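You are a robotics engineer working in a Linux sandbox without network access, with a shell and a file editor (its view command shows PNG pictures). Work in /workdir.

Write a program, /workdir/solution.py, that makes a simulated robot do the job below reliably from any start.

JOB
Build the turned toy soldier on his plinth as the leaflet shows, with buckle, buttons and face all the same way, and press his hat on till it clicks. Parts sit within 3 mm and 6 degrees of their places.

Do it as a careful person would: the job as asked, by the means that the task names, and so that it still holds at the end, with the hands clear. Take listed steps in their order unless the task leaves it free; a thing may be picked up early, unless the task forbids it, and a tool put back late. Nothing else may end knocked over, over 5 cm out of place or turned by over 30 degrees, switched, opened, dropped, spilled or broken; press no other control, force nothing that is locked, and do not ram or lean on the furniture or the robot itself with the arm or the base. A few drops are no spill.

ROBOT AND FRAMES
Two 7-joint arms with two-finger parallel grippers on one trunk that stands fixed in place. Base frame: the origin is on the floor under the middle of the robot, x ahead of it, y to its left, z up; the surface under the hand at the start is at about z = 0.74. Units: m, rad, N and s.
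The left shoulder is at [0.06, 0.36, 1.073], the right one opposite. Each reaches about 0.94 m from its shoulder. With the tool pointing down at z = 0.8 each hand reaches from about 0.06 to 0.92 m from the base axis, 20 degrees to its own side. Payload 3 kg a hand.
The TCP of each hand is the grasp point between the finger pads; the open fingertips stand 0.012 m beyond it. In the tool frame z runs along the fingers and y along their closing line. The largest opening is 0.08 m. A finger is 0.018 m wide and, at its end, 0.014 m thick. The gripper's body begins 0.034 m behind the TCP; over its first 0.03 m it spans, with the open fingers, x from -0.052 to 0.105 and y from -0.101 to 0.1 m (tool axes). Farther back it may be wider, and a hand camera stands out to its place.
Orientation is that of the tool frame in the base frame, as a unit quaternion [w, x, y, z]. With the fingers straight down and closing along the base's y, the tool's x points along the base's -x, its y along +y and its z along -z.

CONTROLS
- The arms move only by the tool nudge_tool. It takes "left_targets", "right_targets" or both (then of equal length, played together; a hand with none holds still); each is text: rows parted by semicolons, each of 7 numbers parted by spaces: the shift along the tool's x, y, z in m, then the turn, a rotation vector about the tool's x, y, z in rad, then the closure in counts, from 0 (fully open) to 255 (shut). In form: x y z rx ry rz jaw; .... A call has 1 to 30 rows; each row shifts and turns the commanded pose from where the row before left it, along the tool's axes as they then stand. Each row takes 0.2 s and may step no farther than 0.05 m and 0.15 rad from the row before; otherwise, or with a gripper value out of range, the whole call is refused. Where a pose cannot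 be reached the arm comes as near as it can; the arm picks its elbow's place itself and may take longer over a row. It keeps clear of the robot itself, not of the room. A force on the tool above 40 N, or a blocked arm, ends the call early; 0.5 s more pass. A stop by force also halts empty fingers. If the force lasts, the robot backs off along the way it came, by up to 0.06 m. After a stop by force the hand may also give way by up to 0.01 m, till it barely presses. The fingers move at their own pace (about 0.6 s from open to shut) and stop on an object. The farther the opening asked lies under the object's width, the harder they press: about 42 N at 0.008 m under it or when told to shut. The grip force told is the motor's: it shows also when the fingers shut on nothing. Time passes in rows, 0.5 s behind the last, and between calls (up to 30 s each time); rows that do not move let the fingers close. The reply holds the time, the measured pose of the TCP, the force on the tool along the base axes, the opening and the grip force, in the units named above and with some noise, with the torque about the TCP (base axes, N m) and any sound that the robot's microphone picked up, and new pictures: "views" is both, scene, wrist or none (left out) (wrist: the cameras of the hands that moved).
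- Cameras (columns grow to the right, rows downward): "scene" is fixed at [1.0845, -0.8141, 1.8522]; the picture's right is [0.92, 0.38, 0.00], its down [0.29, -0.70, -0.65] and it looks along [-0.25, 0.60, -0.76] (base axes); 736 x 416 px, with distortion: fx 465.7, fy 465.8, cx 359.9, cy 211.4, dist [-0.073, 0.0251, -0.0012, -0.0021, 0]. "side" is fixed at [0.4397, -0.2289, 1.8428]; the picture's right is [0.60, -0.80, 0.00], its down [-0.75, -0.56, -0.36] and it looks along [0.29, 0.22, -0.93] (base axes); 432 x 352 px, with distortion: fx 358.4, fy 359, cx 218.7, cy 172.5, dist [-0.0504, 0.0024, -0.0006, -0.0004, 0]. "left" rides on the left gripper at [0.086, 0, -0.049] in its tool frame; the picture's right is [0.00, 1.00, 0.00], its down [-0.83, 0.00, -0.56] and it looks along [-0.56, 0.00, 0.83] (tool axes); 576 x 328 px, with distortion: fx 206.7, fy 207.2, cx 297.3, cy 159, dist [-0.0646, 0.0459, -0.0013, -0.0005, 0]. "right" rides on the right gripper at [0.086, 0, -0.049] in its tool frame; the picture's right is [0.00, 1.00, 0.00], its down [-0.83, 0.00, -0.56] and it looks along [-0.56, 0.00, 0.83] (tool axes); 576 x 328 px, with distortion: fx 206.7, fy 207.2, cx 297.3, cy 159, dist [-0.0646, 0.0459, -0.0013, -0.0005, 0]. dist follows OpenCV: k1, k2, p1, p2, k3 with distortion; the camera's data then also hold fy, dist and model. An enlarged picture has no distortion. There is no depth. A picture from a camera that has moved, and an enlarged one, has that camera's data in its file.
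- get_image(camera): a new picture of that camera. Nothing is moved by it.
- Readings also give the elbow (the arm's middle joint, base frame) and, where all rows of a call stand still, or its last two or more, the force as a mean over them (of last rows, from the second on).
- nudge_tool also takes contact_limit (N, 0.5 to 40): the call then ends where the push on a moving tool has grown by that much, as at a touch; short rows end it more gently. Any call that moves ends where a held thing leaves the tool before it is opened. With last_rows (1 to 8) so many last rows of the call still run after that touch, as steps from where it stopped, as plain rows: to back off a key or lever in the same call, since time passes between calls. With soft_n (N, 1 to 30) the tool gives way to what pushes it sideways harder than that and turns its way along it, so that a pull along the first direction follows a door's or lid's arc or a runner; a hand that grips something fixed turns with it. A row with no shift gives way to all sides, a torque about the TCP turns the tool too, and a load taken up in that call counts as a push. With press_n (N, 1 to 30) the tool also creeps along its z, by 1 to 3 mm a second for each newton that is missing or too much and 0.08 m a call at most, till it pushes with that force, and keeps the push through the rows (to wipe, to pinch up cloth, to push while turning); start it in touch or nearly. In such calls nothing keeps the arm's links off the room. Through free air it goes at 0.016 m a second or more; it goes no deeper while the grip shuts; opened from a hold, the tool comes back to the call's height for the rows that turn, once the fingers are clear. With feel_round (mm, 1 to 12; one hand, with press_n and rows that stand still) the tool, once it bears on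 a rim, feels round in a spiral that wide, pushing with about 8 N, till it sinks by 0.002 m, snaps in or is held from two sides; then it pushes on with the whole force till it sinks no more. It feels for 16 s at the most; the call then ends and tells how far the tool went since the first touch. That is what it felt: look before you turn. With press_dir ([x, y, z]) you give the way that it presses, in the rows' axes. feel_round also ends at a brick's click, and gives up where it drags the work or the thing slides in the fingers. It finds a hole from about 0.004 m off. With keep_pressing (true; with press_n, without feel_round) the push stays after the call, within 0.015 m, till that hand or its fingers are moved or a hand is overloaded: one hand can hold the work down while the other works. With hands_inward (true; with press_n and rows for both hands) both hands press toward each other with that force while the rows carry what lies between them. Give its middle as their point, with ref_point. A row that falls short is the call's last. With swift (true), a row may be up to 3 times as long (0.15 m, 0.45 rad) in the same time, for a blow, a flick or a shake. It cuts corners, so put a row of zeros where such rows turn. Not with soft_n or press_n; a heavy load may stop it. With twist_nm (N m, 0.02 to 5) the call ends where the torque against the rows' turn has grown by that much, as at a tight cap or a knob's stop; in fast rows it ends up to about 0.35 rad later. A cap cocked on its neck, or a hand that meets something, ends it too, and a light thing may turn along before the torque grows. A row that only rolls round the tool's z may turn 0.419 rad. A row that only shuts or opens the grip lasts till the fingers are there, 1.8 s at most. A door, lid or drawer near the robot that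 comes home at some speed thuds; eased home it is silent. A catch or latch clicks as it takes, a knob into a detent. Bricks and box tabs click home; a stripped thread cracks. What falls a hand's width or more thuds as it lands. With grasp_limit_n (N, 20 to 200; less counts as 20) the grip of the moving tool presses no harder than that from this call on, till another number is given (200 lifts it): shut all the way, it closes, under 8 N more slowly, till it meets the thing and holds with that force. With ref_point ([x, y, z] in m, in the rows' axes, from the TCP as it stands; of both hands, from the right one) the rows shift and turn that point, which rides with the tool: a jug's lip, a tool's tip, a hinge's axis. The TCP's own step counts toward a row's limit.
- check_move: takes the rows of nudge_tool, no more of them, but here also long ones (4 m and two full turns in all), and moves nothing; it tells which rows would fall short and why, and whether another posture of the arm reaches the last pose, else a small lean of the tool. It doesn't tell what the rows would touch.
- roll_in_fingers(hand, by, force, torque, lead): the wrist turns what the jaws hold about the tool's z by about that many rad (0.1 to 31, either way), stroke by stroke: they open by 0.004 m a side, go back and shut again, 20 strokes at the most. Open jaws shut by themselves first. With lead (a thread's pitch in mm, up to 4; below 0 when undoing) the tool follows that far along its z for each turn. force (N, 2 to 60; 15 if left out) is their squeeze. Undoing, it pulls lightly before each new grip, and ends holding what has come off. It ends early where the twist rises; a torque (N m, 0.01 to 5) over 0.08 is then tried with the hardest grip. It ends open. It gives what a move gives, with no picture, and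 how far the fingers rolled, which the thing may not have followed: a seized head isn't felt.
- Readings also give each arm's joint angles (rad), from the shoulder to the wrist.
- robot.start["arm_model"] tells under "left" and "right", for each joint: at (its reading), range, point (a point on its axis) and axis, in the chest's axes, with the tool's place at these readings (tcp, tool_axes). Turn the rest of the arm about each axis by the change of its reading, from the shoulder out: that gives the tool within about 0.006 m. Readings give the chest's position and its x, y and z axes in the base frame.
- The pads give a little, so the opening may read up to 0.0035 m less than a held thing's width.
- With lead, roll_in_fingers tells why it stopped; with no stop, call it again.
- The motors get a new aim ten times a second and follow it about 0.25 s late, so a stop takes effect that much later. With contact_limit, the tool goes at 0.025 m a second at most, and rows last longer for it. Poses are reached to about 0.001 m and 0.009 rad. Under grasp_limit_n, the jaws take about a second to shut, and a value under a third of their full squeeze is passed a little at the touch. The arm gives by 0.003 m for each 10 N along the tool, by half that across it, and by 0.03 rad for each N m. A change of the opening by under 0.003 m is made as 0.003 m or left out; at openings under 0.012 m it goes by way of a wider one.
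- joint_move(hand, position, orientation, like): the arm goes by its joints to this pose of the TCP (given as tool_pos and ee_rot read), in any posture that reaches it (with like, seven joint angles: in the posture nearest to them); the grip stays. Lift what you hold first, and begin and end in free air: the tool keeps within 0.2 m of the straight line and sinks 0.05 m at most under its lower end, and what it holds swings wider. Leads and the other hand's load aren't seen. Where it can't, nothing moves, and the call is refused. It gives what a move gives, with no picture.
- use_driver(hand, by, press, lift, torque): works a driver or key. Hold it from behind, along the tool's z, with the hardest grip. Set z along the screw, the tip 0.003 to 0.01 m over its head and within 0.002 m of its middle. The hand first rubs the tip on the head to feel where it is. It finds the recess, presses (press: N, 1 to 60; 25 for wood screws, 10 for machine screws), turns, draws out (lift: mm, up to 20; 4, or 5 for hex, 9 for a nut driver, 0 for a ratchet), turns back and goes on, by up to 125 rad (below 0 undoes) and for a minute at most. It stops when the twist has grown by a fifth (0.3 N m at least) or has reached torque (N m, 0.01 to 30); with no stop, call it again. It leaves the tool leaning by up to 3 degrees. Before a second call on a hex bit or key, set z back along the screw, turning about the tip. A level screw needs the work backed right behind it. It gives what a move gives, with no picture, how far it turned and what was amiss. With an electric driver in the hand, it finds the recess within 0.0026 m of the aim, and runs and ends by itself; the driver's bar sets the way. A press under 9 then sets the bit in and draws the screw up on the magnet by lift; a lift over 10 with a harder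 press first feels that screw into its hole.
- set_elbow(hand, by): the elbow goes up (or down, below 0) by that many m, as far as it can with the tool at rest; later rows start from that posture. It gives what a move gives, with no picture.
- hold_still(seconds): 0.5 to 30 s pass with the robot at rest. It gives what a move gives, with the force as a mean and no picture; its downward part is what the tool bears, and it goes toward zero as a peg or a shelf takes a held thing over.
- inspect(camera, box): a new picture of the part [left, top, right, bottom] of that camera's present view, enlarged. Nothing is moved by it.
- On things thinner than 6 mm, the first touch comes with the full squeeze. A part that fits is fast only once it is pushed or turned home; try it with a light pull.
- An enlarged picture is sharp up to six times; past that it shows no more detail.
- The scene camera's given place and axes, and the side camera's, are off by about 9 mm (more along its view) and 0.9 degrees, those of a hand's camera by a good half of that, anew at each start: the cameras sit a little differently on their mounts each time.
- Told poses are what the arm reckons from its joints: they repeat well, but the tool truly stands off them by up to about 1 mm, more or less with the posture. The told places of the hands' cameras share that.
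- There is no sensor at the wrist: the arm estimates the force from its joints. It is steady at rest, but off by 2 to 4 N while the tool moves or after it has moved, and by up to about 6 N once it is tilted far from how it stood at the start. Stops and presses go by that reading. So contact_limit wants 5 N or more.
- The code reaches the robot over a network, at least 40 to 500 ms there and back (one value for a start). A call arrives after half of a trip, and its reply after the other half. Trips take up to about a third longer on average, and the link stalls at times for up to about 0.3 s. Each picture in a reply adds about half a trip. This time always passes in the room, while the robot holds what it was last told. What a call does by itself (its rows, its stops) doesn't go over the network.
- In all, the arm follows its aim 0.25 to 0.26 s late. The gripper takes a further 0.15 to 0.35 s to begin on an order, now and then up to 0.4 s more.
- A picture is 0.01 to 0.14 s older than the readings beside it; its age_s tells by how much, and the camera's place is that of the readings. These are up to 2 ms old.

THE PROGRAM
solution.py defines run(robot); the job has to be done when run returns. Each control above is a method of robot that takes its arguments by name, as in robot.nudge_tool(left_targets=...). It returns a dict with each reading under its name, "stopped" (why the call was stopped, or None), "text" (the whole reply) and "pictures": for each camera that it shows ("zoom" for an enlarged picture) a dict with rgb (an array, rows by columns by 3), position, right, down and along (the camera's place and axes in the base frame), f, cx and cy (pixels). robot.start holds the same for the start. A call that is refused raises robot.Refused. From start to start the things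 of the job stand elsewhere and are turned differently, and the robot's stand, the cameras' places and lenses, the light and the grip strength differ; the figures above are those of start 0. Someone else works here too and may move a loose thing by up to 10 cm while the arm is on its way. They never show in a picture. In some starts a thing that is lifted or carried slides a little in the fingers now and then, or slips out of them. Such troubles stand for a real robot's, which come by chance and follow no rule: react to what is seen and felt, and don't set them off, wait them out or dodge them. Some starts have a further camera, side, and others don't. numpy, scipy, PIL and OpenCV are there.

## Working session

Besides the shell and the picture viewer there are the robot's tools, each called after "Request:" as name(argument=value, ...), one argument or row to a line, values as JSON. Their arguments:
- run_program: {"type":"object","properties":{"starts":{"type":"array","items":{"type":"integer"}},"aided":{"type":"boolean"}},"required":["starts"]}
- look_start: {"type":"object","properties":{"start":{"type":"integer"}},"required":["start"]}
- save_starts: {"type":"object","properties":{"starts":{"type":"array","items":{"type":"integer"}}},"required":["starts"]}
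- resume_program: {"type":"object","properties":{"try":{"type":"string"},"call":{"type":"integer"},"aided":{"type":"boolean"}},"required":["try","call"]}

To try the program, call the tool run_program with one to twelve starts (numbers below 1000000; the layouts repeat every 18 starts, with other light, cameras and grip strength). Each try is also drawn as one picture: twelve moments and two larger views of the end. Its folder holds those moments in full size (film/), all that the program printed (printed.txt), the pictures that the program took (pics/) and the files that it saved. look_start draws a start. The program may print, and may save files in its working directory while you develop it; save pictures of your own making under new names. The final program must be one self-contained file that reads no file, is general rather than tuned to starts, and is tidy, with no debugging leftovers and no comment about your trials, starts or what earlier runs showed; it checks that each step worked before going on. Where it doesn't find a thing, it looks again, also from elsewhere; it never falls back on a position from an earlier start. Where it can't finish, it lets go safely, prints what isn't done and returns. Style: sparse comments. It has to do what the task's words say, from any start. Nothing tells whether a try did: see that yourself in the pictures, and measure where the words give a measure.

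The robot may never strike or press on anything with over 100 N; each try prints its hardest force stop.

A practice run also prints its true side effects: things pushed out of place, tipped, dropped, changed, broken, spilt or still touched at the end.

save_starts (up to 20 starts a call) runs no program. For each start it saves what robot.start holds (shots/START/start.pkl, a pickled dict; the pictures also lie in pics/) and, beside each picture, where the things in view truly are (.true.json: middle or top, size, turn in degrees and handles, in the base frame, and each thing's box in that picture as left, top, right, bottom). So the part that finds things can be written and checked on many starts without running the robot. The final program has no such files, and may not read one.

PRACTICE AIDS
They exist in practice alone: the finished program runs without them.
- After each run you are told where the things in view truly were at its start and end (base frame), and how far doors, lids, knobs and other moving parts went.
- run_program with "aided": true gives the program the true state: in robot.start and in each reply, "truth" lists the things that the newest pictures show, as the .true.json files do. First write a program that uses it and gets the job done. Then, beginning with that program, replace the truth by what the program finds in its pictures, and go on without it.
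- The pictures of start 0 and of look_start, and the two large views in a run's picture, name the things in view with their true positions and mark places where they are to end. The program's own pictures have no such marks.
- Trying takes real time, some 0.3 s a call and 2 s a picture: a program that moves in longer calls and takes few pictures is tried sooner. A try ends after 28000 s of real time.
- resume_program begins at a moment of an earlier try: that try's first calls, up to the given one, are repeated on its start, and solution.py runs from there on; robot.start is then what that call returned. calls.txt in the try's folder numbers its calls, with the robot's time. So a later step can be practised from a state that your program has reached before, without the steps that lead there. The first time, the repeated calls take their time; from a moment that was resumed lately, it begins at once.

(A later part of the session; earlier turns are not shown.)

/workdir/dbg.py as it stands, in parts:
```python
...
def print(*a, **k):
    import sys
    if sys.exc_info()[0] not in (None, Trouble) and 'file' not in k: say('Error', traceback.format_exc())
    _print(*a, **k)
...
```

View /workdir/runs/046_start146/film.png

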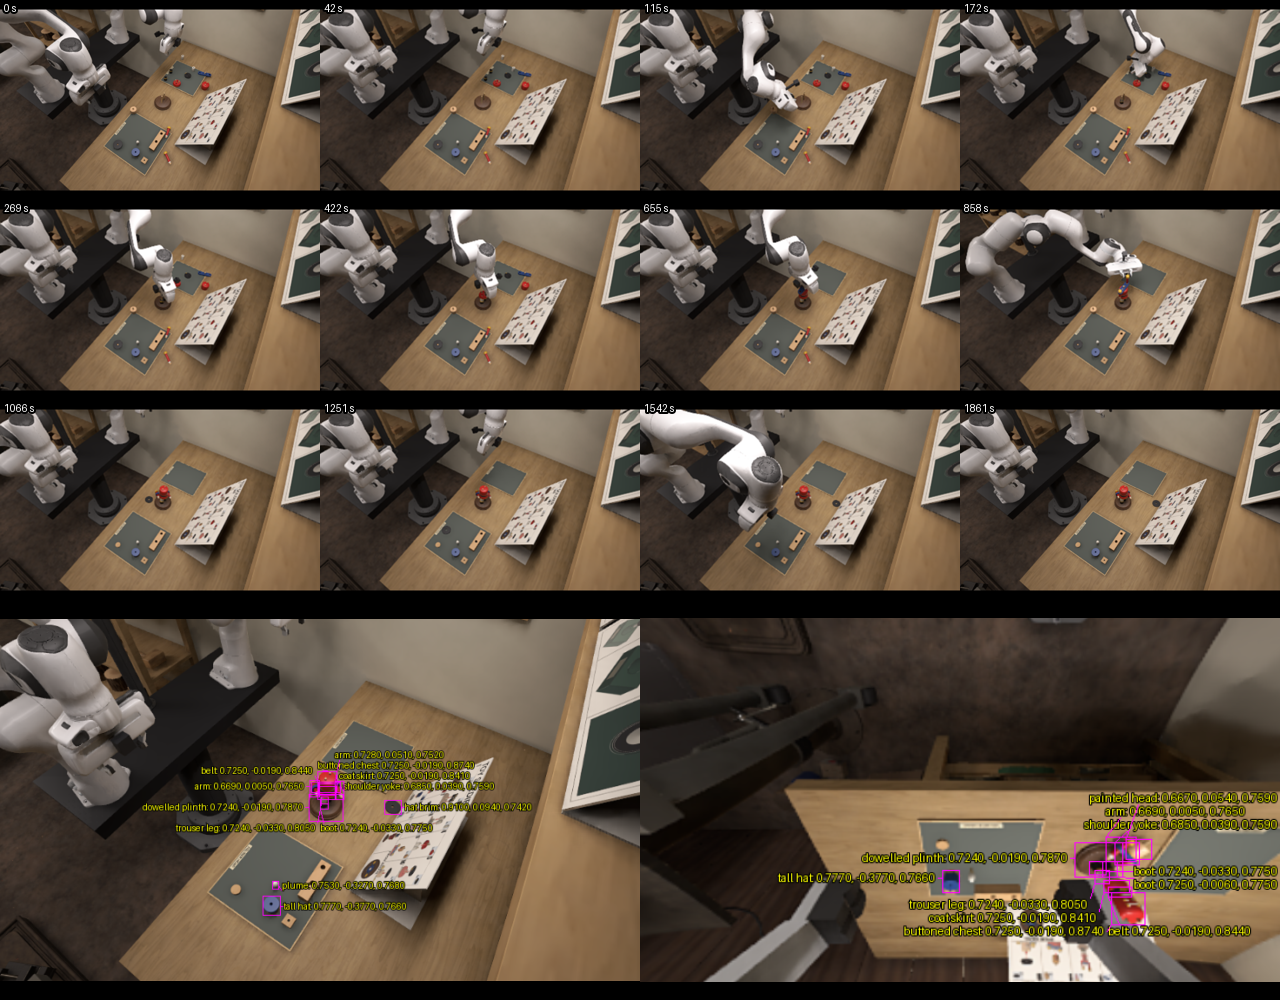

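```bash
cd /workdir; cp solution.py bak/final046.py; ls runs/046_start146/film runs/046_start146/pics | head -30; ls runs/046_start146/pics | wc -l; cat runs/046_start146/printed.txt; cat rs.py; sed -n 640,900p runs/046_start146/calls.txt | awk '{printf "%s:%s:%s  ", $1,$2,substr($4,1,5)} END{print ""}'
```

```text
runs/046_start146/film:
00_0s.png
01_42s.png
02_115s.png
03_172s.png
04_269s.png
05_422s.png
06_655s.png
07_858s.png
08_1066s.png
09_1251s.png
10_1542s.png
11_1861s.png

runs/046_start146/pics:
000_left.json
000_left.png
000_right.json
000_right.png
000_scene.json
000_scene.png
000_side.json
000_side.png
010_zoom.json
010_zoom.png
014_zoom.json
014_zoom.png
015_zoom.json
015_zoom.png
022_zoom.json
722
Looking again: the plinth is not where it was
Looking again: the part has slipped out of the fingers
Looking again: the plinth is not where it was
Looking again: the plinth is not where it was
Looking again: the plinth is not where it was
Looking again: the part has slipped out of the fingers
Looking again: no way to take the brim
Looking again: no way to take the brim
Looking again: no way to take the brim
Looking again: no way to take the brim
Looking again: no way to take the brim
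Looking again: no way to take the brim
Looking again: no way to take the brim
Looking again: no way to take the brim
Not built in: brim, hat, plume
# development: appends a harness that resumes from a stored state
import sys
run, body = sys.argv[1], sys.argv[2]
open('/workdir/solution.py','a').write(f'''
def _run(robot):
    import types
    d = pickle.load(open('/workdir/runs/{run}/dbg.pkl', 'rb')); s = pickle.load(open('/workdir/shots/{run.split("start")[1]}/start.pkl', 'rb'))
    now = robot.hold_still(seconds=0.5)
    robot.start = {{**s, **{{k: v for k, v in now.items() if k != 'pictures'}}}}
    job = Job(robot); room = job.room
    room.wall = float([l for l in open('/workdir/runs/{run}/log.txt') if ' wall ' in l][0].split()[2])
    room.top = np.array([(.53, room.wall), (.53, room.wall - 1.33), (1.04, room.wall - 1.33), (1.04, room.wall)]); room.brink = room.wall - 1.43
    room.things = [Thing(k, T, built=b, berth=be) for k, T, b, be in d['things']]
    for h, m in zip(job.hands, d['mounts']):
        h.mount = m; h.wood = [u['wood'] for u in d['views'] if u['h'] == h.name and u['wood'] is not None][0]
    for h, o in zip(job.hands, job.hands[::-1]):
        q = h.chain.solve(pose((0.37, 0.34 * h.side, 1.07), DOWN)[None], np.array([[0.3,0.3,0,2,0,0.8,0.3]]))[0]
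        o.partner = arm_balls(h.chain, q)[0][0]
        h.parked = np.linalg.norm(h.tcp[:3, 3] - (0.37, 0.34 * h.side, 1.07)) < .01
''' + ''.join('    ' + l + '\n' for l in body.split(';;')))
640:988.5:inspe  641:990.4:nudge  642:992.1:nudge  643:993.3:nudge  644:994.5:hold_  645:994.6:inspe  646:998.5:joint  647:999.6:joint  648:1001.2:nudge  649:1002.3:hold_  650:1002.5:inspe  651:1004.8:nudge  652:1005.9:hold_  653:1006.1:inspe  654:1009.6:nudge  655:1010.8:hold_  656:1010.9:inspe  657:1014.4:joint  658:1015.5:joint  659:1017.3:nudge  660:1018.5:hold_  661:1018.6:inspe  662:1021.1:nudge  663:1022.3:hold_  664:1022.4:inspe  665:1024.2:hold_  666:1024.4:inspe  667:1028.0:joint  668:1028.7:joint  669:1029.8:hold_  670:1031.2:nudge  671:1032.3:nudge  672:1034.6:joint  673:1036.7:joint  674:1037.9:hold_  675:1038.0:inspe  676:1038.3:inspe  677:1040.3:joint  678:1041.5:hold_  679:1041.6:inspe  680:1041.9:inspe  681:1042.1:inspe  682:1042.3:inspe  683:1046.5:joint  684:1049.6:joint  685:1051.9:joint  686:1053.1:hold_  687:1053.2:inspe  688:1053.5:inspe  689:1054.8:joint  690:1056.0:hold_  691:1056.1:inspe  692:1056.3:inspe  693:1056.6:inspe  694:1056.8:inspe  695:1066.2:joint  696:1069.3:joint  697:1070.5:hold_  698:1070.6:inspe  699:1073.2:joint  700:1075.4:joint  701:1077.6:joint  702:1078.7:hold_  703:1078.9:inspe  704:1081.7:nudge  705:1083.6:joint  706:1085.0:joint  707:1086.2:hold_  708:1086.3:inspe  709:1088.3:nudge  710:1089.1:nudge  711:1090.8:nudge  712:1092.6:nudge  713:1093.8:hold_  714:1093.9:inspe  715:1095.8:nudge  716:1097.5:nudge  717:1098.8:nudge  718:1099.9:hold_  719:1100.0:inspe  720:1104.4:joint  721:1106.1:joint  722:1107.8:joint  723:1109.2:nudge  724:1110.3:hold_  725:1110.5:inspe  726:1112.6:nudge  727:1113.8:hold_  728:1113.9:inspe  729:1116.7:hold_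  730:1116.8:inspe  731:1119.2:joint  732:1120.7:joint  733:1122.4:nudge  734:1124.8:nudge  735:1126.3:nudge  736:1127.8:nudge  737:1129.2:nudge  738:1130.5:nudge  739:1133.1:joint  740:1134.3:hold_  741:1134.4:inspe  742:1134.7:inspe  743:1136.4:joint  744:1137.5:hold_  745:1137.7:inspe  746:1137.9:inspe  747:1138.2:inspe  748:1138.4:inspe  749:1140.5:joint  750:1143.1:joint  751:1144.3:hold_  752:1144.4:inspe  753:1144.6:inspe  754:1147.0:joint  755:1148.1:hold_  756:1148.3:inspe  757:1148.5:inspe  758:1148.7:inspe  759:1148.9:inspe  760:1167.9:joint  761:1171.0:joint  762:1172.2:hold_  763:1172.3:inspe  764:1175.9:joint  765:1178.5:joint  766:1179.6:hold_  767:1179.8:inspe  768:1186.5:nudge  769:1187.9:joint  770:1189.0:hold_  771:1189.2:inspe  772:1191.2:nudge  773:1192.0:nudge  774:1193.7:nudge  775:1195.5:nudge  776:1196.7:hold_  777:1196.8:inspe  778:1198.7:nudge  779:1200.4:nudge  780:1201.6:nudge  781:1202.8:hold_  782:1202.9:inspe  783:1206.2:joint  784:1208.5:joint  785:1210.9:nudge  786:1212.0:hold_  787:1212.2:inspe  788:1214.5:nudge  789:1215.6:hold_  790:1215.8:inspe  791:1218.7:hold_  792:1218.8:inspe  793:1222.2:joint  794:1223.8:joint  795:1226.2:nudge  796:1228.7:nudge  797:1229.7:nudge  798:1231.2:nudge  799:1232.6:nudge  800:1233.8:nudge  801:1236.7:joint  802:1239.5:joint  803:1240.7:hold_  804:1240.9:inspe  805:1241.1:inspe  806:1242.6:joint  807:1243.8:hold_  808:1244.0:inspe  809:1244.2:inspe  810:1244.4:inspe  811:1244.6:inspe  812:1247.2:joint  813:1251.0:joint  814:1252.1:hold_  815:1252.3:inspe  816:1252.5:inspe  817:1254.1:joint  818:1255.2:hold_  819:1255.4:inspe  820:1255.6:inspe  821:1255.9:inspe  822:1256.1:inspe  823:1265.8:joint  824:1268.8:joint  825:1270.0:hold_  826:1270.1:inspe  827:1273.8:joint  828:1276.4:joint  829:1277.5:hold_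  830:1277.7:inspe  831:1284.4:nudge  832:1285.7:joint  833:1286.8:hold_  834:1286.9:inspe  835:1288.9:nudge  836:1289.8:nudge  837:1290.6:nudge  838:1291.5:nudge  839:1292.3:nudge  840:1294.0:nudge  841:1295.6:nudge  842:1296.7:hold_  843:1296.9:inspe  844:1298.8:nudge  845:1300.5:nudge  846:1301.7:nudge  847:1302.8:hold_  848:1303.0:inspe  849:1307.5:joint  850:1309.4:joint  851:1311.0:nudge  852:1312.2:hold_  853:1312.3:inspe  854:1314.6:nudge  855:1315.8:hold_  856:1315.9:inspe  857:1318.8:hold_  858:1319.0:inspe  859:1321.9:joint  860:1323.3:joint  861:1325.7:nudge  862:1327.9:nudge  863:1329.5:nudge  864:1331.1:nudge  865:1332.5:nudge  866:1333.8:nudge  867:1336.5:joint  868:1339.0:joint  869:1340.1:hold_  870:1340.3:inspe  871:1340.5:inspe  872:1341.8:joint  873:1343.0:hold_  874:1343.1:inspe  875:1343.3:inspe  876:1343.6:inspe  877:1343.8:inspe  878:1347.2:joint  879:1349.6:joint  880:1351.9:joint  881:1353.1:hold_  882:1353.2:inspe  883:1353.5:inspe  884:1354.8:joint  885:1356.0:hold_  886:1356.1:inspe  887:1356.3:inspe  888:1356.6:inspe  889:1356.8:inspe  890:1367.1:joint  891:1370.2:joint  892:1371.3:hold_  893:1371.5:inspe  894:1375.2:joint  895:1377.7:joint  896:1378.8:hold_  897:1379.0:inspe  898:1381.9:nudge  899:1383.2:joint  900:1384.3:hold_  
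```

```bash
cd /workdir; sed -n 560,668p runs/046_start146/calls.txt | awk '{printf "%s:%s:%s  ", $1,$2,substr($4,1,5)} END{print ""}'; cat > /tmp/a.py <<'E'
import glob,cv2,numpy as np,sys
fs=sorted(glob.glob('/workdir/runs/046_start146/pics/*_zoom.png'),key=lambda f:int(f.split('/')[-1].split('_')[0]))
fs=[f for f in fs if 570<=int(f.split('/')[-1].split('_')[0])<=667]
ims=[]
for f in fs:
    im=cv2.resize(cv2.imread(f),(384,219)); cv2.putText(im,f.split('/')[-1][:3],(5,22),0,.7,(255,255,255),2); ims.append(im)
while len(ims)%4: ims.append(0*ims[0])
cv2.imwrite('/workdir/v/o.png',np.vstack([np.hstack(ims[i:i+4]) for i in range(0,len(ims),4)]))
print(len(fs))
E
python3 - < /tmp/a.py
```

```text
560:864.8:inspe  561:867.8:nudge  562:869.3:nudge  563:870.7:nudge  564:872.0:nudge  565:874.1:joint  566:876.4:joint  567:877.6:hold_  568:877.7:inspe  569:877.9:inspe  570:881.2:joint  571:882.4:hold_  572:882.5:inspe  573:887.0:joint  574:889.5:joint  575:890.7:hold_  576:890.8:inspe  577:896.3:joint  578:897.5:hold_  579:897.7:inspe  580:905.9:nudge  581:907.9:joint  582:909.0:hold_  583:909.2:inspe  584:911.2:nudge  585:912.1:nudge  586:912.9:nudge  587:913.8:nudge  588:915.4:nudge  589:917.1:nudge  590:918.2:hold_  591:918.5:inspe  592:920.4:nudge  593:922.1:nudge  594:923.3:nudge  595:924.5:hold_  596:924.6:inspe  597:929.8:joint  598:931.8:joint  599:933.2:joint  600:934.6:nudge  601:935.7:hold_  602:935.9:inspe  603:938.0:nudge  604:939.1:hold_  605:939.3:inspe  606:942.0:nudge  607:943.2:hold_  608:943.3:inspe  609:944.5:nudge  610:945.3:nudge  611:946.2:nudge  612:948.6:nudge  613:949.9:nudge  614:951.0:hold_  615:951.2:inspe  616:952.8:nudge  617:954.5:nudge  618:955.9:nudge  619:957.2:nudge  620:959.1:joint  621:960.2:hold_  622:960.4:inspe  623:960.6:inspe  624:964.3:joint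  625:965.4:hold_  626:965.6:inspe  627:969.9:joint  628:972.4:joint  629:973.6:hold_  630:973.7:inspe  631:978.8:nudge  632:979.8:joint  633:980.9:hold_  634:981.1:inspe  635:983.0:nudge  636:983.9:nudge  637:985.5:nudge  638:987.2:nudge  639:988.4:hold_  640:988.5:inspe  641:990.4:nudge  642:992.1:nudge  643:993.3:nudge  644:994.5:hold_  645:994.6:inspe  646:998.5:joint  647:999.6:joint  648:1001.2:nudge  649:1002.3:hold_  650:1002.5:inspe  651:1004.8:nudge  652:1005.9:hold_  653:1006.1:inspe  654:1009.6:nudge  655:1010.8:hold_  656:1010.9:inspe  657:1014.4:joint  658:1015.5:joint  659:1017.3:nudge  660:1018.5:hold_  661:1018.6:inspe  662:1021.1:nudge  663:1022.3:hold_  664:1022.4:inspe  665:1024.2:hold_  666:1024.4:inspe  667:1028.0:joint  668:1028.7:joint  
21
```

View /workdir/v/o.png

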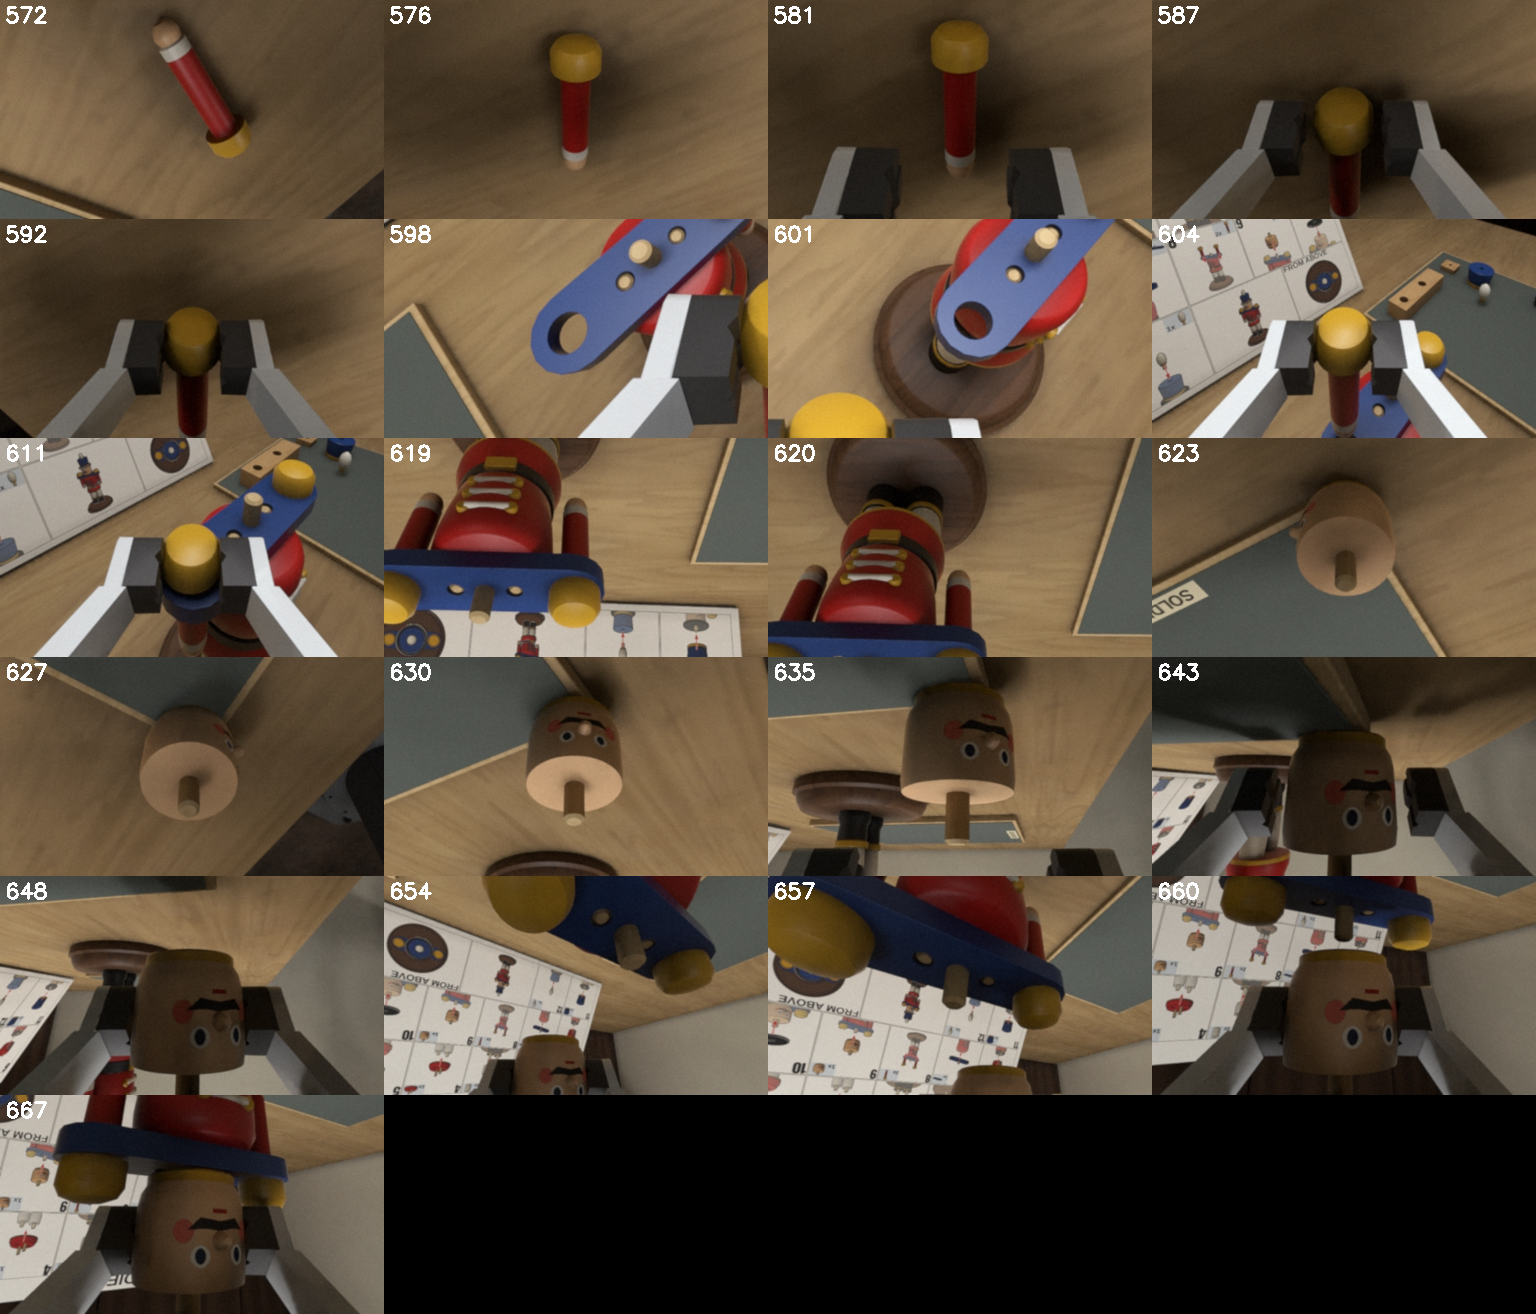

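```bash
cd /workdir; sed -i 's/570<=int/668<=int/; s/<=667\]/<=760]/' /tmp/a.py; python3 - < /tmp/a.py; cat runs/046_start146/pics/667_zoom.json | cut -c1-600
```

```text
27
{"position": [0.6363, -0.0671, 0.9234], "right": [-0.4676, 0.8839, -0.0033], "down": [0.3727, 0.2006, 0.906], "along": [0.8015, 0.4225, -0.4232], "f": 354.6, "cx": 301.1, "cy": 31.3, "age_s": 0.108}
```

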